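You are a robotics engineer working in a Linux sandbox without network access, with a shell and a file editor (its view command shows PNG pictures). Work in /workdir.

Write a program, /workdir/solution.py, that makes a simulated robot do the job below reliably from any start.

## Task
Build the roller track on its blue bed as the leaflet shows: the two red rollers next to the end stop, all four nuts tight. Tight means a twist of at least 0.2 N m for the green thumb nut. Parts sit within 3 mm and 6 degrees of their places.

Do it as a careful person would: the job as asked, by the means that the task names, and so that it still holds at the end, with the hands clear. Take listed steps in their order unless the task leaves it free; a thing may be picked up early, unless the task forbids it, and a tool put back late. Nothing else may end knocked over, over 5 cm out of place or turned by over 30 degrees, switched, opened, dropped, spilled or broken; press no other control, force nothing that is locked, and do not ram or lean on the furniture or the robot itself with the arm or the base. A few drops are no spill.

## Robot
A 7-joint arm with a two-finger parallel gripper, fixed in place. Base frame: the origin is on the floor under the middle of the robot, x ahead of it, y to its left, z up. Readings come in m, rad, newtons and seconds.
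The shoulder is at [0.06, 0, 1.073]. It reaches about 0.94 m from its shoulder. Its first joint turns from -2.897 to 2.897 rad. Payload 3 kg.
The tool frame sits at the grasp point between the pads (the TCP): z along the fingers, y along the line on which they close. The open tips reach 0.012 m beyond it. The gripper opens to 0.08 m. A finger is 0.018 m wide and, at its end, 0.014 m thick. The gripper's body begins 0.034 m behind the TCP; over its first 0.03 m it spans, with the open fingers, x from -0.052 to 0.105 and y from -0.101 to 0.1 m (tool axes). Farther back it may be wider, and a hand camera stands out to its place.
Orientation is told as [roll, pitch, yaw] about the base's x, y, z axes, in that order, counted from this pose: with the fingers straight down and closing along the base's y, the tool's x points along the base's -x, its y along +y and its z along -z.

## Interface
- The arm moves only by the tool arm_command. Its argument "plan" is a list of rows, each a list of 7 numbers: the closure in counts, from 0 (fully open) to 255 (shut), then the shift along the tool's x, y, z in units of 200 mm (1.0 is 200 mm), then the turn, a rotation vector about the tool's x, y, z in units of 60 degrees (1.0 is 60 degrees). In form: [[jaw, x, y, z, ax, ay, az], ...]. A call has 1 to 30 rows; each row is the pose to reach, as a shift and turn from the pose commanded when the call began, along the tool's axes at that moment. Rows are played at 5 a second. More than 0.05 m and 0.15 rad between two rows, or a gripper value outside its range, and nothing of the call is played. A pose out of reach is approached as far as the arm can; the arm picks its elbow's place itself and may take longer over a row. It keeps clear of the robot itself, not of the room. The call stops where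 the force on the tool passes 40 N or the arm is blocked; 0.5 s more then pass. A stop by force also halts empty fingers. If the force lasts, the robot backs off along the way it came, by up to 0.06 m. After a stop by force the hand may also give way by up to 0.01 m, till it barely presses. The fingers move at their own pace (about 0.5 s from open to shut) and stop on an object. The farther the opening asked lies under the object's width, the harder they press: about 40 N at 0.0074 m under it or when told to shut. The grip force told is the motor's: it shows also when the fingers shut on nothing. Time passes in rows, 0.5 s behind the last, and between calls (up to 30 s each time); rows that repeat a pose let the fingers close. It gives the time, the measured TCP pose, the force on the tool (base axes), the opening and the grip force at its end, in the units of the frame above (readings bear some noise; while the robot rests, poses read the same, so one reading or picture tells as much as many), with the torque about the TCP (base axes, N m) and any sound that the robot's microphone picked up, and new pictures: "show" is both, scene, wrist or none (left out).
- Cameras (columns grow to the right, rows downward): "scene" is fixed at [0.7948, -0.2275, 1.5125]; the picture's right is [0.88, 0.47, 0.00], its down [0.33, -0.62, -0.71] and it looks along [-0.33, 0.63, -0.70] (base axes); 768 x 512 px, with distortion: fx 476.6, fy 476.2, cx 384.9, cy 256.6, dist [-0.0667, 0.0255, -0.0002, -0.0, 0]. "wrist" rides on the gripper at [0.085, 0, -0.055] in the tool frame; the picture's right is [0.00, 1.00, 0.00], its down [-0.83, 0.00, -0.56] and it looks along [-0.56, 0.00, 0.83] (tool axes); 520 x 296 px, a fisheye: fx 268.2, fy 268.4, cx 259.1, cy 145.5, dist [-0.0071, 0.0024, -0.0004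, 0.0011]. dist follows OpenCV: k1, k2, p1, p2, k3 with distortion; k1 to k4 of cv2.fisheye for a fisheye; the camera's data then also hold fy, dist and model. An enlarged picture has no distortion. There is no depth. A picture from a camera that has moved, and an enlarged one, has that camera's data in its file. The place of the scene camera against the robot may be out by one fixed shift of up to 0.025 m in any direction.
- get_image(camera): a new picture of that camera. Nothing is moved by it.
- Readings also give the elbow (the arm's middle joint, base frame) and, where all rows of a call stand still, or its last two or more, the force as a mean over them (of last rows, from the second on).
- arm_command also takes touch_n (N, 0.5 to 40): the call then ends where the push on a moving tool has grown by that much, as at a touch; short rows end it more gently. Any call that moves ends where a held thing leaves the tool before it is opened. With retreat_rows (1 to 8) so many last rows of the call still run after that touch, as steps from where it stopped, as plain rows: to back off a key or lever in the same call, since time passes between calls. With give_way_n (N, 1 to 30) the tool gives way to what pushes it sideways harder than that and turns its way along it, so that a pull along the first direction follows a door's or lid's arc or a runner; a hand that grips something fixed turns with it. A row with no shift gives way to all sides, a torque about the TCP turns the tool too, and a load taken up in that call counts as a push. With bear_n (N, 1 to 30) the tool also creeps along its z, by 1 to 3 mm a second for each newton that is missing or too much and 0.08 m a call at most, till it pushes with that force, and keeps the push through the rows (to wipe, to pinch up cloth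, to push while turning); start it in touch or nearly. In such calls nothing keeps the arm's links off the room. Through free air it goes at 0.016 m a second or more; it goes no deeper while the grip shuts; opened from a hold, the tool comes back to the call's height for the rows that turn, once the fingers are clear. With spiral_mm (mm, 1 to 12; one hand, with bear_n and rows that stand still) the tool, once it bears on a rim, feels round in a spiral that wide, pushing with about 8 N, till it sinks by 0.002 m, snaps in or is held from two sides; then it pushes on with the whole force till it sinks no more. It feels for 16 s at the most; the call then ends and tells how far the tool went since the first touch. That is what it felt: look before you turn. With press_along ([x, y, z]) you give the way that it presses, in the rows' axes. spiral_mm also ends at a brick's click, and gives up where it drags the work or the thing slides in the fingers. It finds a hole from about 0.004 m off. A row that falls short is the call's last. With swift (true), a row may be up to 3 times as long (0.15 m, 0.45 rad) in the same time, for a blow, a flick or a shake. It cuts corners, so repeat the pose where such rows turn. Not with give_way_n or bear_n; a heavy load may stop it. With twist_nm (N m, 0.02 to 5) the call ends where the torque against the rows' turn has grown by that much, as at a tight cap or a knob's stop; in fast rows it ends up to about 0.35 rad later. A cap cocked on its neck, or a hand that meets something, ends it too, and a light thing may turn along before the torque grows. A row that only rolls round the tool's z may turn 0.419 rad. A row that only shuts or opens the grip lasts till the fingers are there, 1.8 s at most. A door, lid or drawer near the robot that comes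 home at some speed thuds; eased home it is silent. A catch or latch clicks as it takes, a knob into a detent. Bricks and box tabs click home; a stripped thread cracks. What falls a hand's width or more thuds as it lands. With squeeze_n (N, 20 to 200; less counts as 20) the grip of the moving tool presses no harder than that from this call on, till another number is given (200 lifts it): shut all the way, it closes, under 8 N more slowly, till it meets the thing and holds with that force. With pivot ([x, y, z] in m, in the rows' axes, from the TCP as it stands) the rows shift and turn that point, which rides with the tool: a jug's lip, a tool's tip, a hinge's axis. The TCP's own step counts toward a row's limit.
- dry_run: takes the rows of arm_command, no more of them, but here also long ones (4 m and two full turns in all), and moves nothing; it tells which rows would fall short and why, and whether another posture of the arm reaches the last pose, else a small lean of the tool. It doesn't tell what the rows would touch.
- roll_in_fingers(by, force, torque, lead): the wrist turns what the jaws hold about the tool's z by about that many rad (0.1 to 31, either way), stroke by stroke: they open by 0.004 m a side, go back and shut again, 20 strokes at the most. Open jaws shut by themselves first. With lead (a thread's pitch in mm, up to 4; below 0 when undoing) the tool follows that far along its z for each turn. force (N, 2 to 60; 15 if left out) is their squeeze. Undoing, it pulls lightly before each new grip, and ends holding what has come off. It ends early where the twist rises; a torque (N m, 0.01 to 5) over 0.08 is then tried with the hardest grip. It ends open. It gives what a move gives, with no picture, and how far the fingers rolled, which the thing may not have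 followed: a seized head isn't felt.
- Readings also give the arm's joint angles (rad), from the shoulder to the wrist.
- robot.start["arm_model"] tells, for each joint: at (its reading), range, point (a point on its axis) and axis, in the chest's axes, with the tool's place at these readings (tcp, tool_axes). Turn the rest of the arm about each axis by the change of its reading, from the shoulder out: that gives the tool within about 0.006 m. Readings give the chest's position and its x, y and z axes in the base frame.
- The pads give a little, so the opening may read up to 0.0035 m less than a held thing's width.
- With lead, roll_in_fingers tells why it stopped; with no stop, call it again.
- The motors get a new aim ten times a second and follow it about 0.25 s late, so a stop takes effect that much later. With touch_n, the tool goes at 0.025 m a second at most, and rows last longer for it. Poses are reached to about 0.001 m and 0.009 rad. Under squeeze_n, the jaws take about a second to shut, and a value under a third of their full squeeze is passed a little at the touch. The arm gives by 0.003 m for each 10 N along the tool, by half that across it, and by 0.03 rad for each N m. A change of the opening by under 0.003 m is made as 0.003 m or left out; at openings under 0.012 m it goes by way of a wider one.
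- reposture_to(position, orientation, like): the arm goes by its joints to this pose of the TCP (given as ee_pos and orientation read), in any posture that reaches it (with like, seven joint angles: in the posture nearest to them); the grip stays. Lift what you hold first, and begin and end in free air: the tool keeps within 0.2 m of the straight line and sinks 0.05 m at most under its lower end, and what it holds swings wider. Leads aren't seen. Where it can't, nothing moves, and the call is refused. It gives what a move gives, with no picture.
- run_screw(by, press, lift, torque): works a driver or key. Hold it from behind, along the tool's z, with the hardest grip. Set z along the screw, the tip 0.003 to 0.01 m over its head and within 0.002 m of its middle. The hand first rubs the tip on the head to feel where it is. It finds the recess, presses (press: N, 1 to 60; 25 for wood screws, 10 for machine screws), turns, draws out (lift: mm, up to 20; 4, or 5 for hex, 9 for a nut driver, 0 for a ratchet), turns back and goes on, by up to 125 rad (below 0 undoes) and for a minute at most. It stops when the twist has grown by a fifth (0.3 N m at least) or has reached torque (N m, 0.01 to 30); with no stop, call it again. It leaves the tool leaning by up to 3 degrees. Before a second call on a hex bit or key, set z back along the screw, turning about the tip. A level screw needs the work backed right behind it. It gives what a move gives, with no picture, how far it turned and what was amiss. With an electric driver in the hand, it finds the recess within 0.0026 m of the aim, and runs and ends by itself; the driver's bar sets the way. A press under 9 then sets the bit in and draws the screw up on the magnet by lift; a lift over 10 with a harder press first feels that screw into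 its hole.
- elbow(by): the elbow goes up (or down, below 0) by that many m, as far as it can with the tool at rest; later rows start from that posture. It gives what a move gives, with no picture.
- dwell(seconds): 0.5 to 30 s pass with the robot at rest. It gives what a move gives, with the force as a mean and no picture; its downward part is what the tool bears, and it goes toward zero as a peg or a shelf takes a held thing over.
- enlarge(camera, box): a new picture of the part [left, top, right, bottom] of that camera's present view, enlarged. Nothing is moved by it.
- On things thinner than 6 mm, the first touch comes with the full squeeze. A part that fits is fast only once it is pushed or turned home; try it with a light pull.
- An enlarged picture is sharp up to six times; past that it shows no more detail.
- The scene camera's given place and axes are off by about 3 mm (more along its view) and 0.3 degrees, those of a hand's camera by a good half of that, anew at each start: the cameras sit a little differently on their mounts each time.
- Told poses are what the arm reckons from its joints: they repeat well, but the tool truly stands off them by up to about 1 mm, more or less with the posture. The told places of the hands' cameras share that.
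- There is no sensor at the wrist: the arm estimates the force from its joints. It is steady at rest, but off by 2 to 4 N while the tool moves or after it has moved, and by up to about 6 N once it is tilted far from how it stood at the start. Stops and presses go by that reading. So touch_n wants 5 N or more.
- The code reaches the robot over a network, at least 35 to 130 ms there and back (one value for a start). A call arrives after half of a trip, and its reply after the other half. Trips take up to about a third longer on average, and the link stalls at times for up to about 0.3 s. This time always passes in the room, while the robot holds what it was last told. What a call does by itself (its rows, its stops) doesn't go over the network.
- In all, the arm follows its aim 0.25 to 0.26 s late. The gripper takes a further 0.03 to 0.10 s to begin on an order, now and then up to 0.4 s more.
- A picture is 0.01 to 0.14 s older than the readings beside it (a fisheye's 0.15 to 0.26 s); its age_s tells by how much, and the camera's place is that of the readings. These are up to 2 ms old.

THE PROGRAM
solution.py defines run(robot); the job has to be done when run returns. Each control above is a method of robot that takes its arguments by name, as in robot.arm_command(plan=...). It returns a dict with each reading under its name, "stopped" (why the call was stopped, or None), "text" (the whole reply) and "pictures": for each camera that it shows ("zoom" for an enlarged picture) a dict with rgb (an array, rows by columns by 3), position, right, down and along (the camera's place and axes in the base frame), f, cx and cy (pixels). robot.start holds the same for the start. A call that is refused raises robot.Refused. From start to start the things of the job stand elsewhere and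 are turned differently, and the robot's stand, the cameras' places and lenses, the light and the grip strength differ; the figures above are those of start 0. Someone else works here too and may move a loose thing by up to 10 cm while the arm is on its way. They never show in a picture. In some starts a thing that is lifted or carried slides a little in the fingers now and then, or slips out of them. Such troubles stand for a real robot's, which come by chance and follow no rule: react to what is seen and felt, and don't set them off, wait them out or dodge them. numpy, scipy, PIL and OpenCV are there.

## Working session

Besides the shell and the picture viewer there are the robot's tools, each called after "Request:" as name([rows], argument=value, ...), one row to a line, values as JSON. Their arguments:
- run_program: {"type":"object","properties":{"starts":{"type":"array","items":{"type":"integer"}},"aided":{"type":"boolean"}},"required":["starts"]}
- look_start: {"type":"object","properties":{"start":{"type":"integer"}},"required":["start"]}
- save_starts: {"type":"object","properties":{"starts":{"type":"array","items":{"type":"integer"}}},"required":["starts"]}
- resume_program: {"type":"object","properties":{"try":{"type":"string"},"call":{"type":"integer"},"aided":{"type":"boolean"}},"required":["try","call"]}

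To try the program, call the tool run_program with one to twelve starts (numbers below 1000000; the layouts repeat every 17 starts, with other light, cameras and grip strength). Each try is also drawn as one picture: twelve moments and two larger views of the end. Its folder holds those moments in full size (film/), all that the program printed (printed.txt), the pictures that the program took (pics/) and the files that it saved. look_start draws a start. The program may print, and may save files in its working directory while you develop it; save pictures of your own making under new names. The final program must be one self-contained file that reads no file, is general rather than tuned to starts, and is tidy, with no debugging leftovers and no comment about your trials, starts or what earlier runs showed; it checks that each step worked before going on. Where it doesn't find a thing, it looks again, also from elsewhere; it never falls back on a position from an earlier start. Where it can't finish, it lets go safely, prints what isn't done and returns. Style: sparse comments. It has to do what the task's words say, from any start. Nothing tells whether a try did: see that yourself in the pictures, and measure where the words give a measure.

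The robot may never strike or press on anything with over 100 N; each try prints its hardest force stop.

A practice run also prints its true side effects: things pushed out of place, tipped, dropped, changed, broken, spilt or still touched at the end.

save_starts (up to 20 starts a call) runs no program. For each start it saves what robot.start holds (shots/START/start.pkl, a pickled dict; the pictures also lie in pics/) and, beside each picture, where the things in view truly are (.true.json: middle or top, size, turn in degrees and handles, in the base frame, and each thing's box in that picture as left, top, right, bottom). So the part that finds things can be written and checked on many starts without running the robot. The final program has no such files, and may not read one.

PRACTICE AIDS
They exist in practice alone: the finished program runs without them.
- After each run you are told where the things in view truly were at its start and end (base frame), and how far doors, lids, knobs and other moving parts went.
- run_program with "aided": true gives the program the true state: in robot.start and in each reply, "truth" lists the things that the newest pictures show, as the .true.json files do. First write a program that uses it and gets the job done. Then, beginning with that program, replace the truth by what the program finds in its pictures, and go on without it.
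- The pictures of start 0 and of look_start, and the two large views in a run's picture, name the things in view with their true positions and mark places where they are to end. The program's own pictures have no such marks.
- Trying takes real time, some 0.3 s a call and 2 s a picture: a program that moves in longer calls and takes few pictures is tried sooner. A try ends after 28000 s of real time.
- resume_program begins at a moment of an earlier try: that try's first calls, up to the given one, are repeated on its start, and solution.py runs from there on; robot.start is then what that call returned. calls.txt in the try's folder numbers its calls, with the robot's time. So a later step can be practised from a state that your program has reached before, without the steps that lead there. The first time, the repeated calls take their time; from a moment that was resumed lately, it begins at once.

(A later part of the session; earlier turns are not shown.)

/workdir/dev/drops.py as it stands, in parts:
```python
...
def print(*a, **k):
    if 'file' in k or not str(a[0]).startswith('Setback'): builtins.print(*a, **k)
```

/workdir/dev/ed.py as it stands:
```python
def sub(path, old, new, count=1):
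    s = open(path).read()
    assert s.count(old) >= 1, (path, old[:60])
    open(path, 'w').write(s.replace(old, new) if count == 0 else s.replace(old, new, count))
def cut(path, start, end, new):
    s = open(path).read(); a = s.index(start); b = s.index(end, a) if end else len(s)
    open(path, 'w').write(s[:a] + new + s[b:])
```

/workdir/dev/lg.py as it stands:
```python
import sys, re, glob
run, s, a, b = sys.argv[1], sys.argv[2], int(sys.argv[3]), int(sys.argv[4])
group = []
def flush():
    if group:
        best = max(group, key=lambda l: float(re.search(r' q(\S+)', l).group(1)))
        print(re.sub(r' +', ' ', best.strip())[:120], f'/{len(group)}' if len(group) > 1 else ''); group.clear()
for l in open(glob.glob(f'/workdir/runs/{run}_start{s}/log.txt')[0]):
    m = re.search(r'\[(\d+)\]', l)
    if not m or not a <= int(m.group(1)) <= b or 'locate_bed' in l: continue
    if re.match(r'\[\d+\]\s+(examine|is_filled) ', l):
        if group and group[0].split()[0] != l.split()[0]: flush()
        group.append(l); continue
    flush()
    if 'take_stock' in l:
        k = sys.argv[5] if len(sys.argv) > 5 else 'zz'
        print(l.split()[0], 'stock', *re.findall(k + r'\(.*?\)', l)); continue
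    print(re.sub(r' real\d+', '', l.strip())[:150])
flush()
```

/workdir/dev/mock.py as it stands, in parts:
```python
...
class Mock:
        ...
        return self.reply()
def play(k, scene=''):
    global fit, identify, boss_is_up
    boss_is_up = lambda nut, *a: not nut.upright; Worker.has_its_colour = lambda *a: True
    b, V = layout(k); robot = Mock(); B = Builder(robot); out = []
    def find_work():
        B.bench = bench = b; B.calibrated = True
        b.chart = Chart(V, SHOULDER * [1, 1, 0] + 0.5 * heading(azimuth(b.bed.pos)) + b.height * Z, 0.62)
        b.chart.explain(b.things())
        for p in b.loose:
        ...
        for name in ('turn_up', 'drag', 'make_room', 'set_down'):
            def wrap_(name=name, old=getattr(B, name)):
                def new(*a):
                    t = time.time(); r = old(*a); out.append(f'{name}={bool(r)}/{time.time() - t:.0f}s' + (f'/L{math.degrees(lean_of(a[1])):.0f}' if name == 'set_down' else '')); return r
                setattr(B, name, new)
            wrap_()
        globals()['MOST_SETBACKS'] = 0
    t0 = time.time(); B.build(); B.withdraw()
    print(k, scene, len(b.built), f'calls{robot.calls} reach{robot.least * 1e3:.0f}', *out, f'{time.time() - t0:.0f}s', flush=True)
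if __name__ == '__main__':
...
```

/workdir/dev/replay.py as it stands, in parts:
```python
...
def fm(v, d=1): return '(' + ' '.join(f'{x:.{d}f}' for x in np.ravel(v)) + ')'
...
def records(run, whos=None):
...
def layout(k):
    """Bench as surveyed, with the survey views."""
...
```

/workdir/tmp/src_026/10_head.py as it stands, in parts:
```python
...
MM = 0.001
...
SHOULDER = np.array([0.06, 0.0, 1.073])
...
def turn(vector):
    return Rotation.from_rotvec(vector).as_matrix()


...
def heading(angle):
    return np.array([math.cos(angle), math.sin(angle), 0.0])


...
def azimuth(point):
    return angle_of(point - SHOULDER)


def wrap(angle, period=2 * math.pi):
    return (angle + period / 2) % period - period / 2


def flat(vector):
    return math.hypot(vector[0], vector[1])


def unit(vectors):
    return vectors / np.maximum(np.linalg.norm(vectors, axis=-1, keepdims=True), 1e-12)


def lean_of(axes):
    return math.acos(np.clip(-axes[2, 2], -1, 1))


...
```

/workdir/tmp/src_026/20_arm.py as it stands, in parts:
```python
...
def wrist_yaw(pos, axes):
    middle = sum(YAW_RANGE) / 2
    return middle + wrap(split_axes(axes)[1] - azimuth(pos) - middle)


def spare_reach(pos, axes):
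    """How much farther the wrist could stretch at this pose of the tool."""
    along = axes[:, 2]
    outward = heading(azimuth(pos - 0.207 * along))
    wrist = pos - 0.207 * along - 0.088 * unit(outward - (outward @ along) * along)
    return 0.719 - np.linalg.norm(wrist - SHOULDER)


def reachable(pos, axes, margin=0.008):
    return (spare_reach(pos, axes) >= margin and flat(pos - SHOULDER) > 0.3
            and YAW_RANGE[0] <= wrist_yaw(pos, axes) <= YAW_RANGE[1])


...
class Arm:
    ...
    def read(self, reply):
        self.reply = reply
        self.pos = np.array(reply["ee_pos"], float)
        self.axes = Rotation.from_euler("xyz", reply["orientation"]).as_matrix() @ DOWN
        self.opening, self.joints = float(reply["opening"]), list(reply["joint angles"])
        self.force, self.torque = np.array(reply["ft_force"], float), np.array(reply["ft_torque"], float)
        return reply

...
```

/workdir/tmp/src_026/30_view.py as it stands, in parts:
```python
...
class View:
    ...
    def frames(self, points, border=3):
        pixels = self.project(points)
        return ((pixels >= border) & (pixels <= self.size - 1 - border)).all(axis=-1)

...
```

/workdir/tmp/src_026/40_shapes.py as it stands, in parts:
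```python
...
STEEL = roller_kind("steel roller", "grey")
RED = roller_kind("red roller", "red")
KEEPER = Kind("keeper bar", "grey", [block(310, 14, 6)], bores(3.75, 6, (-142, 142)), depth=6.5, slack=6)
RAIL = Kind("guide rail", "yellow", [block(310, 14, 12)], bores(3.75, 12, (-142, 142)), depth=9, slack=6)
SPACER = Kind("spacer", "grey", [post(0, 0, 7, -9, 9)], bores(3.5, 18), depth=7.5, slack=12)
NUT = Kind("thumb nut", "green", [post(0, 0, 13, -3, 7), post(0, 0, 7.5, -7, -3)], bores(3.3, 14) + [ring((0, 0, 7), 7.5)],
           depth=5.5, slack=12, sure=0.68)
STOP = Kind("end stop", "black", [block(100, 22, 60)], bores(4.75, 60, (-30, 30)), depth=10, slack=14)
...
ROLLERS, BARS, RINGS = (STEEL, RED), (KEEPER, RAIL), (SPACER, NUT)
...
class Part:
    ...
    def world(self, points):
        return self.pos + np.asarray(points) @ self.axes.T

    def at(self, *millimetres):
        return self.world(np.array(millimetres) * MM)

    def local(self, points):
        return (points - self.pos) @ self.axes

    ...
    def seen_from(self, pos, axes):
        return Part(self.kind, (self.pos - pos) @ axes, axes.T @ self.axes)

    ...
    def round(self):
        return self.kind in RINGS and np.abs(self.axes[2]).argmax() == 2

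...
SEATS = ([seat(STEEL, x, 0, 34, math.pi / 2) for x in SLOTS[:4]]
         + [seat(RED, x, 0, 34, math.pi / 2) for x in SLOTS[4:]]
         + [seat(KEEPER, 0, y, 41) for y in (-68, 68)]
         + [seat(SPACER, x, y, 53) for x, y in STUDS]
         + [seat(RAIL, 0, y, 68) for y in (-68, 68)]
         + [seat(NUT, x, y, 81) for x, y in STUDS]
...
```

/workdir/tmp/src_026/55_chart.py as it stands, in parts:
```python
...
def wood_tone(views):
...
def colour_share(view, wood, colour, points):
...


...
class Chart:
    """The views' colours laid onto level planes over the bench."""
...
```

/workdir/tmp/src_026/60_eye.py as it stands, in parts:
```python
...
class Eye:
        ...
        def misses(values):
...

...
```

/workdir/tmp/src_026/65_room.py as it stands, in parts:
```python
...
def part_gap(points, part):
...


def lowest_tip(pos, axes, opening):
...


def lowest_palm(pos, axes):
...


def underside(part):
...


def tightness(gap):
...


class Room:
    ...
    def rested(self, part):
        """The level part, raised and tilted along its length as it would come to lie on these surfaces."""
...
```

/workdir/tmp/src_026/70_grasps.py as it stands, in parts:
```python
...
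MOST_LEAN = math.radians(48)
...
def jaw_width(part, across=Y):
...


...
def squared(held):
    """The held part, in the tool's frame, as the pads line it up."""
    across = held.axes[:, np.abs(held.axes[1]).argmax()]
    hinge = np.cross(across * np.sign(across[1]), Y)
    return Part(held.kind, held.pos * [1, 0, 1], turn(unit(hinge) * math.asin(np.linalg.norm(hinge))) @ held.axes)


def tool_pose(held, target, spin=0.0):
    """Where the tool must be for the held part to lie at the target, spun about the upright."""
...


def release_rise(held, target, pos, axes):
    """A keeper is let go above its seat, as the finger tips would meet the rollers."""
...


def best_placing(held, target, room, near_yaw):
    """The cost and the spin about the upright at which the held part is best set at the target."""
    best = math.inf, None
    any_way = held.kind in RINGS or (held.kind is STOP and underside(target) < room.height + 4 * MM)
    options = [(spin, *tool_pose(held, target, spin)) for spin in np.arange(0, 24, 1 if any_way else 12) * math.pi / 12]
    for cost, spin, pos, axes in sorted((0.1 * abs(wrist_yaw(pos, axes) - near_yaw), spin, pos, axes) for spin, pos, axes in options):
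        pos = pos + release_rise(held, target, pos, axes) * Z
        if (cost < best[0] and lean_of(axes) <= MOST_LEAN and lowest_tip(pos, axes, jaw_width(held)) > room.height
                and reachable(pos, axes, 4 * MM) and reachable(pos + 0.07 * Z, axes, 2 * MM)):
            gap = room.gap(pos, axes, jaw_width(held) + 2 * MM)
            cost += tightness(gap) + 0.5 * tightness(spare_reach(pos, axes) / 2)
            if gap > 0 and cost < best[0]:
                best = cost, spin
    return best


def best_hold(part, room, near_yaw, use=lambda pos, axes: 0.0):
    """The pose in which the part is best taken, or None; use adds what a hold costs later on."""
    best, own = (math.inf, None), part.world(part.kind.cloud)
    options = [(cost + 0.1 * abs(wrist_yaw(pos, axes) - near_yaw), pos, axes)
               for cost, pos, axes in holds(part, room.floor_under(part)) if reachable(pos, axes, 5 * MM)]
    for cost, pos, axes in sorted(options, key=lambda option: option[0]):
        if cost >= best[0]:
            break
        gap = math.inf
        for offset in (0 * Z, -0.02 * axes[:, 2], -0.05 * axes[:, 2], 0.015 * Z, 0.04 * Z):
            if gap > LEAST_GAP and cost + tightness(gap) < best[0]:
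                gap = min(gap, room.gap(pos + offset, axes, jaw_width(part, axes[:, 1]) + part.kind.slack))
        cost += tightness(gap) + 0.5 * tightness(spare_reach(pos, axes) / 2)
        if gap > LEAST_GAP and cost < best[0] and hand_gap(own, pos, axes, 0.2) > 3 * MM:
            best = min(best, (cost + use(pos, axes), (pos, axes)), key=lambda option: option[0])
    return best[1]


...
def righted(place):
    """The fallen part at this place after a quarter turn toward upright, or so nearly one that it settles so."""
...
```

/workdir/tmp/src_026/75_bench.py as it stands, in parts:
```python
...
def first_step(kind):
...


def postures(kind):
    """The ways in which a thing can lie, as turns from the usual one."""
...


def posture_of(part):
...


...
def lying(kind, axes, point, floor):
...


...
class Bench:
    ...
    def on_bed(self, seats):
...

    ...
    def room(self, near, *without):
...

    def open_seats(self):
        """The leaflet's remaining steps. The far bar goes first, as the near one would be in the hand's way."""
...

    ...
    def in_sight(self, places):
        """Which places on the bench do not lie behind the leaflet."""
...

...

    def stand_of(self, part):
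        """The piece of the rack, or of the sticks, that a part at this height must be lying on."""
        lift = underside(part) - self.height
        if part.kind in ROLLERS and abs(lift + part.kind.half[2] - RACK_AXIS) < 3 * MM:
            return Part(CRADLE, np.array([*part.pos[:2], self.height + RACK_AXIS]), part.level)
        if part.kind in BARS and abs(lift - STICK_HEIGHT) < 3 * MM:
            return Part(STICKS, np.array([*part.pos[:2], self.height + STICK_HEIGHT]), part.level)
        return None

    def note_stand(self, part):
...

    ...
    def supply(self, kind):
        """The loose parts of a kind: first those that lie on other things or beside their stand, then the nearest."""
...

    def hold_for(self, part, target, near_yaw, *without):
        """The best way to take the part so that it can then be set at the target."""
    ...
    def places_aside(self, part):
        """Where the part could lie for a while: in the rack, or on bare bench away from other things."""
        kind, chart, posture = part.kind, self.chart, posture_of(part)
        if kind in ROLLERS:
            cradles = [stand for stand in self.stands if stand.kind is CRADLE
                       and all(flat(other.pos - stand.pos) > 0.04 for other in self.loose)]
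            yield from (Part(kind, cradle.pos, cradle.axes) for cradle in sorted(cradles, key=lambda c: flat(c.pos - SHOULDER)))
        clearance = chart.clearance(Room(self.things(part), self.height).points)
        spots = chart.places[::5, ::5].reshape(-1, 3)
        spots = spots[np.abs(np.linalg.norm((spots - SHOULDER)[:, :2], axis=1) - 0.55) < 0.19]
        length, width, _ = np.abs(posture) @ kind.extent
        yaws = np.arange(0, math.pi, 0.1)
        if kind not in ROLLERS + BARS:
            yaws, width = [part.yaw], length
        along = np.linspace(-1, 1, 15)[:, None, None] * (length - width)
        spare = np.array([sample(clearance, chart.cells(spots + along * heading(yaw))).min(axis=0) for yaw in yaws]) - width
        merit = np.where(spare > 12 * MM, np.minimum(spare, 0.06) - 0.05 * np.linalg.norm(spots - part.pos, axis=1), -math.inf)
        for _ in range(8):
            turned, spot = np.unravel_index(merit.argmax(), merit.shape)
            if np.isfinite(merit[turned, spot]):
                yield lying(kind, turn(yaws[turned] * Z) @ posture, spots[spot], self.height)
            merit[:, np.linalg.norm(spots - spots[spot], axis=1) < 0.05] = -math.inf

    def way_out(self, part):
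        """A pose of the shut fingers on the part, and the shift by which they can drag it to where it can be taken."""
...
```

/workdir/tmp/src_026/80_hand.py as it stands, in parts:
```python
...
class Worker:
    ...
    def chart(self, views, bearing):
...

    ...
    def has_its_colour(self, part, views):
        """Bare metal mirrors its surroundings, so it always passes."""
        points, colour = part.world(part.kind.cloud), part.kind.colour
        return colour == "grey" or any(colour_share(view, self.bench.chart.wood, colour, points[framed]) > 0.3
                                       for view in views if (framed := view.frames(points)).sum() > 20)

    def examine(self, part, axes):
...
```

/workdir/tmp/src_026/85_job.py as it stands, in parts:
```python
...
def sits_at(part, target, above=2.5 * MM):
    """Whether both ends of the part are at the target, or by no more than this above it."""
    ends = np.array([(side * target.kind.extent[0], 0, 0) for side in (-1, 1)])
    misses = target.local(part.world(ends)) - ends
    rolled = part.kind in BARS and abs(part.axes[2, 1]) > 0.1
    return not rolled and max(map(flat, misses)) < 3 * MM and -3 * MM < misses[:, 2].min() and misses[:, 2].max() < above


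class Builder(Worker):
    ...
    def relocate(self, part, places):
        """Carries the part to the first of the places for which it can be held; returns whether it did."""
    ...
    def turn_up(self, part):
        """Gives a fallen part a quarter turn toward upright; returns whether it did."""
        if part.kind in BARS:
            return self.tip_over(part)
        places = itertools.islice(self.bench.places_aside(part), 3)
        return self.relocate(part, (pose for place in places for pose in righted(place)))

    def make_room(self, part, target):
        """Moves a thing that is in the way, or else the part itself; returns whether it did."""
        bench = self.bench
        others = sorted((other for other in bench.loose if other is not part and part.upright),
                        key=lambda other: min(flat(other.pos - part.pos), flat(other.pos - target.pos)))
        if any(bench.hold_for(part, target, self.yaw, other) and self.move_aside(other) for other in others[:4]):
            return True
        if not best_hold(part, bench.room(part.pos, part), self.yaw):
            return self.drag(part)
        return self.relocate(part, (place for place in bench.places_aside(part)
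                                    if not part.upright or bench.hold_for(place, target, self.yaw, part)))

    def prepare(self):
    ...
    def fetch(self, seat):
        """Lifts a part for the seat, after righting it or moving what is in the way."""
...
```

```bash
cd /workdir && mv_() { grep -v "^##" runs/026_start$1/moves.txt | awk -v a=$2 -v b=$3 '$1>=a && $1<=b' | sed 's/ T([^)]*)//; s/ j[-0-9.,]* / /; s/(the readings.*//' | cut -c1-170; }; echo 420; python3 dev/lg.py 026 420 735 760; mv_ 420 750 756; echo 428; python3 dev/lg.py 026 428 190 205; mv_ 428 196 203; echo 423; python3 dev/lg.py 026 423 268 312 sp;  mv_ 423 274 281; echo 431; python3 dev/lg.py 026 431 425 470 th;  mv_ 431 429 436
```

```text
420
! [753] row 1: the force on the tool passed its limit at 40 N (the readings are from after the stop)
750 t1574 arm_3  p(544.5 424.1 827.6) o(0.1 -0.1 -18.3) F(-1.5 -0.3 0.2) op36.1/0  
751 t1576 arm_6  p(544.4 423.7 827.7) o(0.0 0.1 109.5) F(-0.9 -0.5 0.5) op36.1/0  
752 t1577 arm_4  p(544.5 423.5 827.6) o(0.0 0.0 109.0) F(-0.7 -0.7 0.5) op36.1/0  
753 t1578 arm_3 squeeze_n=32 p(544.0 423.3 827.6) o(0.1 0.1 109.0) F(-1.3 -0.9 1.1) op26.5/31 row 1: the force on the tool passed its limit at 40 N 
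754 t1580 arm_6 twist_nm=0.28 p(544.1 423.2 827.3) o(0.1 0.1 -18.3) F(-1.0 -1.6 1.0) op26.5/26  
755 t1581 arm_3  p(544.2 423.1 827.3) o(0.1 0.1 -18.2) F(-0.1 -1.3 1.1) op36.3/0  
756 t1583 arm_6  p(543.7 423.7 827.1) o(-0.1 0.2 109.5) F(-0.7 -0.8 0.9) op36.3/0  
428
[195] grip lean13 yaw1.1 held(-19.7 -0.0 6.3) op27.2 grip41
[198]   inspect_grip red ro z114 q0.87 d(0.1 -0.1 -0.6) r(0.0 0.2 -0.0) (506.0 434.2 853.7)
! [200] row 7: the force on the tool passed its limit at 40 N (the readings are from after the stop)
[200] lower True off(-0.1 -0.3 -0.5) F(-1.6 -1.5 -3.1)
196 t444 arm_30  p(436.0 584.4 857.6) o(-2.8 -10.4 84.4) F(-2.6 -0.9 -1.2) op27.2/41  
197 t449 arm_25  p(491.7 419.4 857.2) o(-0.1 -9.7 46.3) F(-1.6 -0.6 -4.6) op27.2/40  
199 t453 arm_14 touch_n=6 p(491.5 419.4 800.3) o(-0.1 -9.7 46.3) F(-2.9 -1.9 -2.6) op27.2/41  
200 t455 arm_8 touch_n=6 p(491.8 419.0 777.1) o(-0.1 -9.7 46.3) F(-1.6 -1.5 -3.1) op27.2/41 row 7: the force on the tool passed its limit at 40 N 
201 t456 arm_3  p(491.8 419.1 777.0) o(-0.1 -9.7 46.3) F(-1.4 -1.0 -1.4) op32.0/0  
202 t460 arm_18 touch_n=15 p(491.8 418.8 853.7) o(-0.1 -9.7 46.3) F(-1.1 -1.2 -3.0) op32.0/0  
203 t462 arm_3  p(491.9 418.8 853.7) o(-0.1 -9.7 46.3) F(-1.1 -1.2 -3.0) op80.0/0  
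423
[272] is_filled keeper z41 q0.90 d(0.1 -1.2 0.0) r(-1.2 -0.2 -0.1) (400.2 387.2 780.6) 
[272] fill spacer (-142 -68 53)
[274] examine spacer z9 q1.00 d(-0.0 -0.1 0.0) r(0.0 0.0 0.0) (449.8 101.4 748.7) 
[280] TROUBLE the fingers could not take the spacer
[300] stock sp(675 187 749) sp(765 223 749) sp(634 303 749) sp(484 60 749)
[300] fill spacer (-142 -68 53)
[308] examine spacer z9 q1.00 d(-0.4 -0.1 0.0) r(0.0 0.0 0.0) (483.8 60.4 748.7) 
275 t613 arm_3  p(488.4 111.6 851.1) o(-0.1 0.2 15.0) F(0.7 3.2 -2.9) op25.8/0  
276 t615 arm_6  p(450.4 101.4 851.0) o(-0.1 0.2 15.0) F(1.6 0.3 -2.5) op25.8/0  
277 t619 arm_18 touch_n=6 p(450.0 101.7 775.3) o(-0.1 0.2 15.0) F(1.0 -0.4 -2.3) op25.8/0  
278 t621 arm_7 touch_n=6 p(449.7 101.6 752.6) o(-0.1 0.2 15.0) F(-0.1 -1.3 -1.9) op25.8/0  
279 t622 arm_3 squeeze_n=200 p(450.2 101.1 752.6) o(0.2 0.1 15.1) F(-0.5 0.6 -2.1) op0.0/32  
280 t624 arm_3  p(450.2 101.1 752.6) o(0.2 0.1 15.1) F(-0.5 0.5 -2.1) op26.1/0  
281 t629 arm_22 touch_n=15 p(449.9 101.1 851.3) o(0.2 0.1 15.1) F(0.3 1.0 -4.3) op26.1/0  
431
[427] is_filled guide z68 q0.97 d(0.3 -0.1 -0.3) r(-0.0 -0.1 0.2) (496.9 495.1 807.7) 
[427] fill thumb nut (-142 -68 81)
[429] examine thumb z7 q0.79 d(-0.6 0.5 0.0) r(0.0 0.0 0.0) (610.3 262.5 747.2) 
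[435] TROUBLE the fingers could not take the thumb nut
[455] stock th(726 309 747) th(751 247 747) th(656 313 747) th(537 277 747)
[455] fill thumb nut (-142 -68 81)
[463] examine thumb z7 q0.72 d(-0.8 1.2 0.0) r(0.0 0.0 0.0) (536.3 278.1 747.2) 
[469] grip lean0 yaw1.6 held(0.0 -0.0 6.4) op25.7 grip25
430 t929 arm_3  p(611.4 239.7 853.2) o(0.2 10.1 90.0) F(-0.6 -0.7 1.9) op38.0/0  
431 t931 arm_7  p(605.0 280.5 853.0) o(-0.3 10.0 104.9) F(-0.8 -1.6 1.4) op38.0/0  
432 t935 arm_19 touch_n=6 p(609.7 266.9 773.2) o(-0.3 10.0 104.9) F(0.1 -0.5 3.2) op38.0/0  
433 t937 arm_6 touch_n=6 p(610.0 263.5 754.7) o(-0.3 10.0 104.9) F(0.5 -0.8 3.1) op38.0/0  
434 t938 arm_3 squeeze_n=200 p(610.0 263.5 754.8) o(-0.3 10.0 104.9) F(0.5 -0.7 3.2) op0.0/20  
435 t940 arm_3  p(610.0 263.5 754.8) o(-0.3 10.0 104.9) F(0.5 -0.7 3.1) op38.0/0  
436 t945 arm_22 touch_n=15 p(609.6 263.3 853.1) o(-0.3 10.0 104.9) F(-0.1 -1.2 -0.1) op38.0/0  
```

```bash
cd /workdir && mv_() { grep -v "^##" runs/026_start$1/moves.txt | awk -v a=$2 -v b=$3 '$1>=a && $1<=b' | sed 's/ j[-0-9.,]* / /; s/(the readings.*//; s/the tool went since the first touch//' | cut -c1-210; }; python3 dev/lg.py 026 430 225 330 ke; mv_ 430 240 285; python3 dev/lg.py 026 430 690 740 th; mv_ 430 699 704
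```

```text
[231] is_filled red ro z34 q0.80 d(0.3 0.5 0.0) r(-0.0 -0.5 -0.0) (608.2 403.6 774.0) 
[231] fill keeper bar (0 68 41)
[235] examine keeper z12 q0.92 d(0.5 -0.7 -1.2) r(0.0 -0.5 -0.1) (369.9 335.5 751.9) /4
[241] grip lean0 yaw1.6 held(-0.6 -0.0 5.8) op13.4 grip29
[244]   inspect_grip keeper z107 q0.97 d(0.0 0.1 0.8) r(-0.0 0.1 -0.1) (574.6 532.0 847.3)
[249]   inspect_grip keeper z57 q0.71 d(0.0 -0.0 -2.2) r(-0.0 -0.6 0.0) (575.5 533.3 796.6)
! [250] row 3: it sank and bears again, or is held from two sides the tool went since the first touch: [-0.0002, -0.0001, -0.0002]
[253]   inspect_grip keeper z55 q0.88 d(-0.0 -0.0 -1.1) r(0.0 -0.5 0.0) (575.4 533.3 795.1)
! [254] row 3: it sank and bears again, or is held from two sides the tool went since the first touch: [0.0, -0.0001, -0.0006]
[257]   inspect_grip keeper z54 q0.89 d(0.0 0.0 0.0) r(0.0 -0.4 0.0) (575.1 533.2 794.1)
[257] lower False off(-0.7 0.4 13.1) F(0.4 -0.2 2.8)
[259] TROUBLE the hand was stopped on its way up
[286] stock ke(393 360 753) ke(370 337 750)
[286] fill keeper bar (0 68 41)
[294] is_filled keeper z38 q0.85 d(0.3 -0.1 -3.2) r(1.7 -0.8 0.0) (575.2 532.1 777.7) 
[298] examine keeper z12 q0.96 d(-0.7 0.6 -1.4) r(-0.0 0.5 -0.3) (370.2 335.6 751.7) /4
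[302] examine keeper z13 q0.92 d(0.1 0.2 0.1) r(0.0 0.1 -0.4) (369.9 336.5 753.1) /4
[310] grip lean0 yaw1.6 held(0.5 0.0 5.8) op13.4 grip29
[313]   inspect_grip keeper z105 q0.98 d(-0.0 -0.0 -0.8) r(0.0 -0.2 0.0) (573.8 533.2 845.4)
[318] lower True off(0.4 -0.3 5.2) F(-0.2 0.2 1.4)
240 t532 arm_3 squeeze_n=200 p(370.2 334.9 757.7) o(0.0 -0.5 138.1) F(-0.9 -0.1 2.1) T(0.11 0.10 0.03) op13.4/29  
241 t536 arm_21 touch_n=15 p(369.7 334.4 851.8) o(0.0 -0.5 138.1) F(-0.3 -0.1 -0.6) T(0.14 0.01 -0.12) op13.4/29  
242 t543 arm_30  p(575.2 531.8 852.4) o(-0.2 -0.2 135.2) F(-1.4 -0.6 0.4) T(0.07 -0.13 -0.13) op13.4/29  
243 t544 arm_4  p(575.1 531.6 852.3) o(-0.2 -0.2 135.2) F(-1.5 -0.7 0.4) T(0.07 -0.13 -0.13) op13.4/29  
245 t546 arm_4 touch_n=6 p(575.1 531.6 844.4) o(-0.2 -0.2 135.2) F(0.4 0.6 0.6) T(0.02 0.22 0.08) op13.4/29  
246 t547 arm_4  p(576.1 532.4 843.7) o(0.2 0.0 134.8) F(0.2 -0.2 -0.7) T(-0.03 0.20 -0.05) op13.4/29  
247 t550 arm_13 touch_n=6 p(575.9 532.9 803.8) o(0.2 -0.1 134.9) F(-0.6 0.4 2.7) T(0.11 0.11 0.09) op13.4/29 row 10: TOUCH 
248 t551 arm_5 touch_n=6 p(575.9 532.9 803.8) o(0.2 -0.1 134.9) F(-0.4 0.4 2.7) T(0.07 0.11 0.08) op13.4/29 row 3: TOUCH 
250 t555 arm_3 bear_n=8 spiral_mm=3 press_along p(575.7 532.7 803.6) o(-0.7 0.0 134.7) F(0.0 0.6 2.6) T(0.05 0.06 -0.01) op13.4/29 row 3: it sank and bears again, or is held from two sides : [-0.0002, -0.0001, 
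251 t556 arm_5 touch_n=6 p(575.7 532.8 803.6) o(-0.7 0.0 134.8) F(0.1 0.3 2.8) T(0.03 0.10 0.02) op13.4/29 row 2: TOUCH 
252 t557 arm_5 touch_n=6 p(575.7 532.8 803.4) o(-0.7 0.0 134.8) F(0.0 0.2 2.6) T(0.02 0.05 -0.01) op13.4/28 row 2: TOUCH 
254 t563 arm_3 bear_n=8 spiral_mm=3 press_along p(575.4 532.6 802.5) o(-1.1 0.0 134.9) F(0.5 0.5 1.8) T(0.08 0.15 0.02) op13.4/29 row 3: it sank and bears again, or is held from two sides : [0.0, -0.0001, -0.00
255 t564 arm_4 touch_n=6 p(575.4 532.7 802.5) o(-1.1 0.0 134.9) F(0.5 -0.1 3.0) T(0.16 0.20 0.03) op13.4/29 row 2: TOUCH 
256 t565 arm_4 touch_n=6 p(575.4 532.7 802.4) o(-1.1 0.0 134.9) F(0.4 -0.2 2.8) T(0.09 0.15 0.01) op13.4/29 row 2: TOUCH 
258 t566 arm_13 touch_n=15 p(575.7 532.9 806.5) o(-1.1 0.1 134.8) F(-3.2 -3.3 6.5) T(0.15 0.01 0.01) op13.4/30 row 3: TOUCH 
259 t568 arm_12 touch_n=15 p(575.5 532.8 808.3) o(-1.2 0.1 134.8) F(-1.3 -1.2 -0.9) T(0.30 0.10 -0.02) op13.4/29 row 4: TOUCH 
260 t571 arm_12 touch_n=15 p(575.7 533.5 853.8) o(-1.1 0.1 134.8) F(-0.1 -0.7 -1.4) T(0.13 0.00 -0.07) op13.4/29  
261 t577 arm_30  p(370.5 335.2 852.3) o(0.3 0.8 137.8) F(-0.6 0.2 0.6) T(0.07 0.06 -0.02) op13.4/29  
262 t579 arm_4  p(370.7 335.4 852.2) o(0.3 0.8 137.8) F(-0.5 0.2 0.5) T(0.07 0.07 -0.02) op13.4/29  
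263 t583 arm_18 touch_n=6 p(370.3 334.9 774.6) o(0.3 0.8 137.8) F(-0.3 -0.3 1.7) T(-0.03 0.01 0.03) op13.4/29  
264 t584 arm_4  p(370.3 335.7 774.5) o(-0.1 1.0 137.8) F(-0.5 -0.2 0.2) T(-0.06 0.02 0.02) op13.4/29  
265 t586 arm_6 touch_n=6 p(370.4 336.3 757.9) o(-0.1 1.3 137.8) F(-0.6 -1.1 3.5) T(-0.15 -0.22 0.08) op13.4/29  
266 t588 arm_3  p(370.7 336.1 757.0) o(-0.3 0.9 137.8) F(-0.6 0.1 2.6) T(-0.04 -0.05 0.05) op20.4/0  
267 t592 arm_22 touch_n=15 p(370.2 335.8 851.6) o(-0.3 0.9 137.8) F(-1.0 -0.6 -2.0) T(0.01 -0.13 -0.15) op20.4/0  
268 t594 arm_3  p(370.2 335.8 851.6) o(-0.3 0.9 137.8) F(-1.1 -0.5 -2.1) T(0.01 -0.16 -0.15) op80.1/0  
269 t597 arm_14  p(71.4 349.0 1038.8) o(-0.2 -0.2 88.1) F(0.2 1.4 -1.2) T(-0.05 0.11 -0.18) op80.1/0  
271 t600 arm_10  p(245.1 296.9 1040.1) o(0.0 0.0 57.9) F(-1.8 -1.1 1.1) T(0.13 -0.20 0.00) op80.1/0  
273 t602 arm_10  p(368.3 164.9 1040.0) o(0.0 0.1 28.0) F(-0.3 0.4 0.8) T(-0.04 0.05 -0.06) op80.1/0  
275 t605 arm_10  p(408.9 -11.7 1040.1) o(-0.2 -0.1 -2.0) F(-1.4 -0.5 0.0) T(-0.02 0.10 -0.01) op80.1/0  
277 t608 arm_12  p(681.8 -98.1 1039.9) o(0.0 0.3 -9.0) F(-0.3 -0.6 0.0) T(0.05 0.04 -0.19) op80.1/0  
279 t611 arm_12  p(665.3 174.2 1040.1) o(0.0 0.2 15.7) F(-0.8 -0.9 1.6) T(0.08 -0.08 -0.01) op80.1/0  
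281 t614 arm_12  p(534.9 413.2 1040.1) o(-0.1 0.2 40.7) F(0.4 -1.2 0.0) T(0.13 0.11 -0.05) op80.1/0  
283 t617 arm_12  p(315.6 576.0 1039.7) o(-0.2 0.0 66.1) F(0.4 -1.5 0.4) T(0.28 0.08 -0.01) op80.1/0  
285 t620 arm_12  p(49.3 629.8 1040.7) o(0.0 -0.1 90.8) F(-1.1 -0.3 1.1) T(0.05 -0.15 -0.10) op80.1/0  
[692] is_filled thumb z82 q0.81 d(-0.3 -0.3 0.8) r(0.0 0.0 0.0) (475.1 632.9 821.9) 
[692] fill thumb nut (142 -68 81)
[694] examine thumb z7 q0.68 d(-1.2 0.8 0.1) r(0.0 0.0 0.0) (722.6 304.1 747.2) 
[703] TROUBLE the fingers could not take the thumb nut
[723] stock th(862 334 747) th(691 344 747)
[723] fill thumb nut (142 -68 81)
[731] examine thumb z7 q0.78 d(-0.9 0.5 0.1) r(0.0 0.0 0.0) (689.9 344.5 747.2) 
[737] grip lean0 yaw1.9 held(0.1 0.0 6.4) op25.5 grip29
[739]   inspect_grip thumb  z108 q0.71 d(0.0 0.0 0.5) r(-0.0 -0.4 -0.0) (579.1 336.4 847.8)
699 t1457 arm_4  p(722.0 304.4 772.8) o(-0.2 -0.2 120.3) F(-0.8 -0.7 -0.3) T(0.16 0.02 -0.18) op38.1/0  
700 t1458 arm_4  p(722.2 303.5 771.7) o(-0.1 0.3 120.3) F(-0.4 -0.4 0.3) T(0.01 0.04 -0.11) op38.1/0  
701 t1460 arm_6 touch_n=6 p(722.8 303.8 753.4) o(-0.1 0.3 120.3) F(-0.9 0.4 1.4) T(0.03 -0.18 -0.01) op38.1/0  
702 t1462 arm_3 squeeze_n=200 p(722.9 303.8 753.5) o(0.4 0.2 120.3) F(-0.6 0.5 1.3) T(-0.02 -0.11 -0.05) op0.0/22  
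703 t1463 arm_3  p(722.9 303.8 753.5) o(0.4 0.2 120.3) F(-0.7 0.6 1.3) T(-0.02 -0.13 -0.06) op38.1/0  
704 t1468 arm_22 touch_n=15 p(722.5 304.1 851.9) o(0.4 0.2 120.3) F(-0.2 -1.4 -2.2) T(0.18 0.06 -0.25) op38.1/0  
```

```bash
cd /workdir && python3 dev/lg.py 026 422 275 580 sp | grep -v "row 3: it sank"; cat > tmp/t32.py <<'E'
import re,glob,collections,numpy as np
D=collections.defaultdict(list)
for f in glob.glob('/workdir/runs/026_*/log.txt'):
    for l in open(f):
        m=re.search(r'is_filled (\S+).* z(\d+) q(\S+) d\((.*?)\) r\((.*?)\)',l)
        if m and float(m.group(3))>=.6: D[m.group(1)].append([float(m.group(3)),*map(float,m.group(4).split()),*map(float,m.group(5).split())])
np.set_printoptions(precision=1,suppress=True,linewidth=200)
for k,v in D.items():
    v=np.array(v); print(k,len(v),'q',np.sort(v[:,0])[:4].round(2).tolist(),'dz',np.sort(v[:,3])[[0,1,2,-3,-2,-1]],'xy',np.sort(np.hypot(v[:,1],v[:,2]))[-3:],'rot',np.abs(v[:,4:]).max(0))
E
python3 tmp/t32.py
```

```text
[280] grip lean0 yaw-0.2 held(-0.0 -0.0 4.3) op12.6 grip31
! [282] row 18: the held thing left the tool heard: thud
[282] TROUBLE the part slipped out of the fingers
[301] stock sp(754 230 750) sp(808 83 750) sp(875 218 750) sp(603 465 748)
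[301] fill spacer (-142 -68 53)
[307] is_filled spacer z63 q0.43 d(-0.0 -5.1 -5.5) r(0.0 0.0 0.0) (360.7 478.5 803.2) /6
[309] examine spacer z10 q0.52 d(-8.1 4.0 0.0) r(0.0 0.0 0.0) (598.5 457.1 749.8) 
[312] examine spacer! z7 q0.94 d(0.4 0.6 0.0) r(28.6 0.0 -0.0) (602.4 465.0 747.4) /5
[312] turn_up spacer (602 465 747)
[314] examine spacer z10 q1.00 d(-0.2 0.1 0.1) r(0.0 0.0 0.0) (753.3 230.1 749.9) 
[320] grip lean0 yaw2.3 held(-0.2 -0.0 4.4) op12.6 grip31
[324]   inspect_grip spacer z111 q0.88 d(-0.0 -0.0 0.3) r(0.0 0.0 -0.0) (365.0 481.6 850.7)
[331]   inspect_grip spacer z84 q0.93 d(0.0 -0.1 0.3) r(-0.0 0.1 -0.0) (364.1 482.9 824.0)
[333] lower True off(-0.4 0.0 0.5) F(1.3 1.7 1.9)
[342] is_filled spacer z54 q0.98 d(-0.5 -0.4 0.1) r(0.0 0.0 0.0) (364.0 482.4 793.6) 
[342] fill spacer (-142 68 53)
[344] examine spacer z10 q0.57 d(-6.8 0.1 -0.0) r(0.0 0.0 0.0) (598.7 459.3 749.8) 
[347] examine spacer! z7 q0.92 d(0.5 0.1 -0.1) r(-0.0 0.0 0.0) (602.2 464.9 747.3) /5
[347] turn_up spacer (602 465 747)
[349] examine spacer z10 q1.00 d(-0.5 0.1 0.1) r(0.0 0.0 0.0) (807.3 82.9 749.9) 
[355] grip lean0 yaw1.5 held(0.5 -0.0 4.4) op13.1 grip31
[359]   inspect_grip spacer z110 q0.97 d(-0.1 -0.0 0.2) r(0.2 -0.0 -0.0) (464.5 574.5 849.5)
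[363]   inspect_grip spacer z84 q0.97 d(-0.1 -0.0 0.3) r(0.4 0.0 0.0) (464.2 575.0 823.9)
[365] lower True off(-2.2 -0.3 0.2) F(1.1 1.1 1.4)
[374] is_filled spacer z53 q0.96 d(-0.3 0.3 0.2) r(0.0 0.0 0.0) (463.3 575.7 793.2) 
[374] fill spacer (142 -68 53)
[376] examine spacer z10 q0.55 d(3.2 -0.3 -0.0) r(0.0 0.0 0.0) (600.2 462.4 749.8) 
[379] examine spacer! z7 q0.93 d(0.4 -0.2 -0.3) r(43.3 0.0 -0.0) (602.0 465.2 747.4) /5
[379] turn_up spacer (602 465 747)
[381] examine spacer z10 q1.00 d(-0.5 0.4 0.0) r(0.0 0.0 0.0) (874.8 218.1 749.9) 
! [387] row 7: the held thing left the tool
[387] TROUBLE the part slipped out of the fingers
[407] stock sp(602 465 747) sp(879 221 750)
[407] fill spacer (142 -68 53)
[415] examine spacer z10 q0.54 d(-0.7 0.4 -0.0) r(0.0 0.0 0.0) (602.7 465.6 749.8) 
[418] examine spacer! z7 q0.92 d(0.4 0.4 -0.1) r(1.2 0.0 -0.0) (602.4 465.1 747.4) /5
[418] turn_up spacer (602 465 747)
[420] examine spacer z10 q1.00 d(-0.3 -0.2 0.0) r(0.0 0.0 0.0) (878.2 221.1 749.9) 
[426] TROUBLE the fingers could not take the spacer
[447] stock sp(602 465 747) sp(853 313 756)
[447] fill spacer (142 -68 53)
[455] examine spacer z10 q0.56 d(-0.5 0.1 -0.0) r(0.0 0.0 0.0) (602.7 465.4 749.8) 
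[458] examine spacer! z7 q0.94 d(0.5 0.1 0.0) r(0.0 0.0 -0.0) (602.4 465.0 747.4) /5
[458] turn_up spacer (602 465 747)
[461] examine spacer z10 q0.99 d(1.8 1.5 -0.0) r(0.0 0.0 0.0) (850.3 312.0 749.8) 
[464] examine spacer z10 q0.98 d(2.3 1.5 0.4) r(0.0 0.0 0.0) (849.8 312.2 750.2) /5
[471] grip lean20 yaw0.0 held(0.6 -0.0 6.9) op12.6 grip31
[474]   inspect_grip spacer z109 q0.97 d(0.0 -0.0 0.0) r(0.0 0.3 -0.0) (558.7 274.9 848.8)
[476] lower True off(-0.5 0.1 -0.1) F(1.9 -0.1 0.9)
[485] is_filled spacer z54 q0.96 d(-0.0 0.1 0.4) r(0.0 0.0 0.0) (559.1 274.9 794.1) 
[485] fill spacer (142 68 53)
[487] examine spacer z10 q0.58 d(6.7 -0.3 -0.0) r(0.0 0.0 0.0) (598.7 459.3 749.8) 
[490] examine spacer! z7 q0.95 d(0.6 -0.1 -0.1) r(1.3 0.0 -0.0) (602.4 465.0 747.2) /5
[490] turn_up spacer (602 465 747)
[490] make_room spacer (602 465 747) spacer (658 368 794)
[492] examine spacer z10 q0.52 d(-0.6 -0.1 -0.0) r(0.0 0.0 0.0) (602.6 465.6 749.8) 
[495] examine spacer! z7 q0.95 d(0.5 -0.1 0.0) r(-0.0 0.0 0.0) (602.3 465.0 747.3) /5
[503] grip lean10 yaw0.3 held(4.2 -0.0 9.0) op12.2 grip31
[512] examine spacer z10 q0.49 d(-0.9 -0.3 -0.0) r(0.0 0.0 0.0) (734.6 273.7 749.8) 
[515] examine spacer! z7 q0.95 d(0.4 -0.3 -0.1) r(-0.1 0.0 0.0) (734.0 273.1 747.4) /5
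[515] turn_up spacer (734 273 747)
[517] examine spacer z10 q0.49 d(3.2 -0.0 -0.0) r(0.0 0.0 0.0) (731.6 271.0 749.8) 
[520] examine spacer! z7 q0.92 d(0.4 0.0 -0.1) r(-0.1 0.0 0.0) (734.1 273.2 747.4) /5
[526] grip lean30 yaw0.4 held(0.5 0.0 11.7) op12.2 grip31
[535] examine spacer z10 q0.95 d(-5.9 0.2 0.0) r(0.0 0.0 0.0) (736.8 267.2 749.8) 
[538] examine spacer z10 q0.97 d(-6.0 0.1 0.0) r(0.0 0.0 0.0) (737.0 267.2 749.8) /5
[544] grip lean0 yaw1.4 held(-0.1 -0.0 3.9) op13.1 grip31
[546]   inspect_grip spacer z110 q0.97 d(-0.0 0.1 -0.0) r(-0.0 -0.1 -0.0) (657.7 367.9 849.8)
[548] lower True off(0.2 -0.5 -0.1) F(0.9 1.3 1.4)
[557] is_filled spacer z54 q0.94 d(0.0 -0.2 0.4) r(0.0 0.0 0.0) (657.9 367.9 793.7) 
[557] fill guide rail (0 68 68)
[561] examine guide z16 q0.99 d(-0.4 -0.2 -0.5) r(-0.0 -0.2 0.1) (402.8 308.9 756.3) /4
[567] grip lean0 yaw1.7 held(-0.5 0.0 3.3) op13.3 grip31
[569]   inspect_grip guide  z110 q0.90 d(-0.0 0.0 0.1) r(0.0 -0.0 -0.0) (560.7 471.7 849.7)
[571] lower True off(0.3 1.3 0.0) F(0.6 0.2 1.4)
steel 48 q [0.73, 0.73, 0.73, 0.74] dz [-1.1 -0.8 -0.8  0.   0.1  0.1] xy [1.  1.  1.3] rot [0.  1.  0.4]
red 24 q [0.74, 0.77, 0.77, 0.78] dz [-0.4 -0.2 -0.2 -0.  -0.   0.1] xy [0.7 0.8 0.8] rot [0.  0.7 0.4]
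keeper 25 q [0.85, 0.88, 0.9, 0.9] dz [-3.2 -0.7 -0.4 -0.1 -0.  -0. ] xy [1.  1.2 1.3] rot [1.7 0.8 0.2]
spacer 47 q [0.83, 0.84, 0.85, 0.85] dz [-0.   0.   0.1  0.5  0.5  0.7] xy [0.7 0.7 0.8] rot [0. 0. 0.]
guide 22 q [0.89, 0.91, 0.96, 0.96] dz [-0.3 -0.3 -0.3 -0.1  0.   0.2] xy [0.9 0.9 1.1] rot [0.7 0.1 0.2]
thumb 44 q [0.73, 0.74, 0.75, 0.75] dz [0.4 0.5 0.6 1.5 1.5 1.6] xy [0.6 0.6 0.7] rot [0. 0. 0.]
end 11 q [0.93, 0.93, 0.93, 0.97] dz [-0.8 -0.6 -0.4  0.6  0.6  0.7] xy [0.9 0.9 0.9] rot [0.  0.1 0.3]
```

```bash
cd /workdir && cat > tmp/e1.py <<'E'
exec(open('/workdir/dev/ed.py').read())
sub('src/70_grasps.py', '''    return Part(held.kind, held.pos * [1, 0, 1], turn(unit(hinge) * math.asin(np.linalg.norm(hinge))) @ held.axes)
''', '''    axes = turn(unit(hinge) * math.asin(np.linalg.norm(hinge))) @ held.axes
    if held.kind in RINGS and abs(axes[1, 0]) > 0.9:
        axes = axes @ turn(math.pi / 2 * Z)
    return Part(held.kind, held.pos * [1, 0, 1], axes)
''')
cut('src/70_grasps.py', 'def best_placing(', 'def best_hold(', '''def best_placing(held, target, room, near_yaw):
    """The cost and the spin about the upright at which the held part is best set at the target."""
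    best, (pos, axes) = (math.inf, None), tool_pose(held, target)
    rise = release_rise(held, target, pos, axes) * Z
    lowest = min(lowest_tip(pos + rise, axes, jaw_width(held)), lowest_palm(pos + rise, axes))
    if lean_of(axes) > MOST_LEAN or lowest < room.height:
        return best
    any_way = target.upright and (held.kind in RINGS or (held.kind is STOP and underside(target) < room.height + 4 * MM))
    for spin in np.arange(0, 24, 1 if any_way else 12) * math.pi / 12:
        pos, axes = tool_pose(held, target, spin)
        cost = 0.1 * abs(wrist_yaw(pos, axes) - near_yaw) + 0.5 * tightness(spare_reach(pos, axes) / 2)
        if cost < best[0] and reachable(pos + rise, axes, 4 * MM) and reachable(pos + rise + 0.07 * Z, axes, 2 * MM):
            gap = room.gap(pos + rise, axes, jaw_width(held) + 2 * MM)
            if gap > 0 and cost + tightness(gap) < best[0]:
                best = cost + tightness(gap), spin
    return best


''')
sub('src/75_bench.py', '''        yaws = np.arange(0, math.pi, 0.1)
        if kind not in ROLLERS + BARS:
            yaws, width = [part.yaw], length
''', '''        yaws, lengthy = np.arange(0, math.pi, 0.1), kind in ROLLERS + BARS
        if not lengthy:
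            yaws, width = [part.yaw], length
''')
sub('src/75_bench.py', '''            if np.isfinite(merit[turned, spot]):
                yield lying(kind, turn(yaws[turned] * Z) @ posture, spots[spot], self.height)
''', '''            if np.isfinite(merit[turned, spot]):
                # Across the arm's reach, a fallen part can be taken aslant from either end.
                yaw = yaws[turned] if lengthy or part.upright else azimuth(spots[spot]) + math.pi / 2
                yield lying(kind, turn(yaw * Z) @ posture, spots[spot], self.height)
''')
sub('src/85_job.py', '''        return self.relocate(part, (place for place in bench.places_aside(part)
                                    if not part.upright or bench.hold_for(place, target, self.yaw, part)))
''', '''
        def serves(place):
            goals = [target] if part.upright else righted(place)
            return (part.kind in BARS and not part.upright) or any(bench.hold_for(place, goal, self.yaw, part) for goal in goals)

        return self.relocate(part, filter(serves, bench.places_aside(part)))
''')
sub('src/85_job.py', '''        places = itertools.islice(self.bench.places_aside(part), 3)
        return self.relocate(part, (pose for place in places for pose in righted(place)))
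''', '''        here = [lying(part.kind, part.level @ posture_of(part), part.pos, self.bench.height)] * self.bench.on_bare_bench(part)
        places = itertools.chain(itertools.islice(self.bench.places_aside(part), 3), here)
        return self.relocate(part, (pose for place in places for pose in righted(place)))
''')
sub('src/75_bench.py', '''    def stand_of(self, part):''', '''    def on_bare_bench(self, part):
        return bool(underside(part) < self.height + 3 * MM) and part_gap(self.room(part.pos, part).points, part) > 0.015

    def stand_of(self, part):''')
sub('src/85_job.py', '''-3 * MM < misses[:, 2].min()''', '''-2.2 * MM < misses[:, 2].min()''')
sub('src/80_hand.py', '''        """Bare metal mirrors its surroundings, so it always passes."""
        points, colour = part.world(part.kind.cloud), part.kind.colour
        return colour == "grey" or any(colour_share(view, self.bench.chart.wood, colour, points[framed]) > 0.3
                                       for view in views if (framed := view.frames(points)).sum() > 20)
''', '''        """Bare metal mirrors its surroundings, so it only has to differ from the bed's blue."""
        points, metal = part.world(part.kind.cloud), part.kind.colour == "grey"
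        shares = [colour_share(view, self.bench.chart.wood, "blue" if metal else part.kind.colour, points[framed])
                  for view in views if (framed := view.frames(points)).sum() > 20]
        return any(share < 0.7 if metal else share > 0.3 for share in shares)
''')
E
python3 tmp/e1.py && cat > tmp/t33.py <<'E'
exec(open('/workdir/dev/replay.py').read())
import collections
D=collections.defaultdict(list)
for run in sys.argv[1:]:
    wood=None
    for r in records(run, ('find_bed','is_filled','examine')):
        if r['who']=='find_bed':
            if wood is None: wood=wood_tone(r['views'])
            continue
        p=r['res']
        if p.kind.colour!='grey' or r['q']<.6: continue
        pts=p.world(p.kind.cloud)
        sh=[colour_share(v,wood,'blue',pts[f]) for v in r['views'] if (f:=v.frames(pts)).sum()>20]
        D[r['who'][:3]+p.kind.name[:3]].append(min(sh))
        if min(sh)>.4: print(run,r['call'],r['who'],p.kind.name,fm(sh,2))
print({k:round(float(max(v)),2) for k,v in D.items()})
E
(OMP_NUM_THREADS=1 python3 tmp/t33.py 026_start430 026_start420 026_start421 026_start422 026_start423 > tmp/o1.txt 2>&1 &); OMP_NUM_THREADS=1 python3 tmp/t33.py 026_start424 026_start425 026_start427 026_start428 026_start429 026_start431; sleep 5; cat tmp/o1.txt
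```

```text
{'exaste': 0.0, 'is_ste': 0.03, 'exakee': 0.0, 'is_kee': 0.03, 'exaspa': 0.0, 'is_spa': 0.0}
026_start430 294 is_filled keeper bar (0.65 0.61 0.62 0.72 0.63 0.62)
{'exaste': 0.0, 'is_ste': 0.04, 'exakee': 0.0, 'is_kee': 0.61, 'exaspa': 0.0, 'is_spa': 0.0}
```

```bash
cd /workdir && cat > tmp/e1.py <<'E'
exec(open('/workdir/dev/ed.py').read())
sub('src/80_hand.py', 'return any(share < 0.7 if metal else share > 0.3 for share in shares)', 'return any((share > 0.3) != metal for share in shares)')
E
python3 tmp/e1.py; cat > dev/cover.py <<'E'
# usage: python3 dev/cover.py kind posture seed count [x y yaw]   planning coverage for a fallen part (perfect robot and sight)
src = open('/workdir/dev/mock.py').read(); exec(src[:src.index('def play(')])
import random
kind = dict(spacer=SPACER, nut=NUT, stop=STOP, steel=STEEL, red=RED, keeper=KEEPER, rail=RAIL)[sys.argv[1]]; rng = random.Random(int(sys.argv[3]))
boss_is_up = lambda nut, *a: not nut.upright; Worker.has_its_colour = lambda *a: True
fit = lambda part, views, free, others=(): (part, 1.0)
def identify(part, views, room, *a, **k): return room.rested(lying(part.kind, part.level @ posture_of(part), part.pos, room.height)), 1.0
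CACHE = {}
for n in range(int(sys.argv[4])):
    k = rng.choice([0, 1, 2, 4, 6, 7, 8, 9, 11, 12, 14, 15]); b, V = layout(k)
    if k not in CACHE: CACHE[k] = Chart(V, SHOULDER * [1, 1, 0] + 0.5 * heading(azimuth(b.bed.pos)) + b.height * Z, 0.62)
    b.chart = CACHE[k]; robot = Mock(); B = Builder(robot); B.bench = b; B.calibrated = B.tried = True; out = []
    for p in b.loose: b.note_stand(p)
    group = [s for s in b.open_seats() if s.kind is kind]
    for s in SEATS[:first_step(kind)] + group[:-1]:
        b.built.append(s); b.loose.remove(b.supply(s.kind)[0])
    seat = group[-1]; [target] = b.on_bed([seat]); p = b.supply(kind)[0]; b.loose.remove(p); source = p.pos
    for _ in range(1000):
        posture = postures(kind)[int(rng.choice(sys.argv[2]))]
        t = rng.random(); goal = b.bed.at(rng.choice((-142, 142, 142)), rng.choice((-68, 68)), 0) if kind in RINGS else target.pos
        pos = source * (1 - t) + goal * t + [rng.gauss(0, .04), rng.gauss(0, .04), 0]; yaw = rng.uniform(0, 6.3)
        if kind in ROLLERS + BARS: yaw = p.yaw + rng.gauss(0, .3)
        if len(sys.argv) > 5: pos = b.bed.at(float(sys.argv[5]), float(sys.argv[6]), 0); yaw = b.bed.yaw + float(sys.argv[7]) if len(sys.argv) > 7 else yaw
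        room = b.room(pos); q = room.rested(lying(kind, turn(yaw * Z) @ posture, pos, b.height)); L = b.bed.local(q.pos) * 1e3
        if kind in ROLLERS + BARS or len(sys.argv) > 5: break
        if abs(q.axes[2]).max() > .999 and underside(q) < b.height + .01 and not (abs(L[0]) < 155 and abs(L[1]) < 75) and b.in_sight(pos) and flat(pos - SHOULDER) < .88: break
    b.loose.append(q); start = f'L{k} {kind.name[:3]} up{np.abs(q.axes[2]).argmax()}{"-" if q.axes[2, 2] < -.9 else ""} bed{fm(L, 0)} r{flat(q.pos - SHOULDER):.2f} yaw{wrap(q.yaw - azimuth(q.pos), math.pi):.1f}'
    grip = B.grip
    def g(part, pos, axes):
        robot.width = jaw_width(part, axes[:, 1]) - MM; out.append(f'g{math.degrees(lean_of(axes)):.0f}/{part.seen_from(pos, axes).pos[2] * 1e3:.0f}'); grip(part, pos, axes)
    B.grip = g
    for name in ('turn_up', 'drag', 'make_room'):
        def wrap_(name=name, old=getattr(B, name)):
            def new(*a): r = old(*a); out.append(name[:4] + '-+'[bool(r)]); return r
            setattr(B, name, new)
        wrap_()
    t0 = time.time()
    try: B.fetch(seat); res = 'ok  '
    except Trouble as e: res = 'FAIL'; out.append(str(e))
    print(res, start, *out[:12], f'{time.time() - t0:.0f}s', flush=True)
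E
(OMP_NUM_THREADS=1 timeout 550 python3 dev/cover.py nut 0122 1 25 > tmp/o1.txt 2>&1 &); OMP_NUM_THREADS=1 timeout 550 python3 dev/cover.py spacer 1 1 25; cat tmp/o1.txt
```

```text
Traceback (most recent call last):
  File "/workdir/dev/cover.py", line 38, in <module>
    try: B.fetch(seat); res = 'ok  '
         ~~~~~~~^^^^^^
  File "<string>", line 1768, in fetch
  File "/workdir/dev/cover.py", line 34, in new
    def new(*a): r = old(*a); out.append(name[:4] + '-+'[bool(r)]); return r
                     ~~~^^^^
  File "<string>", line 1729, in turn_up
TypeError: can't multiply sequence by non-int of type 'numpy.bool'
```

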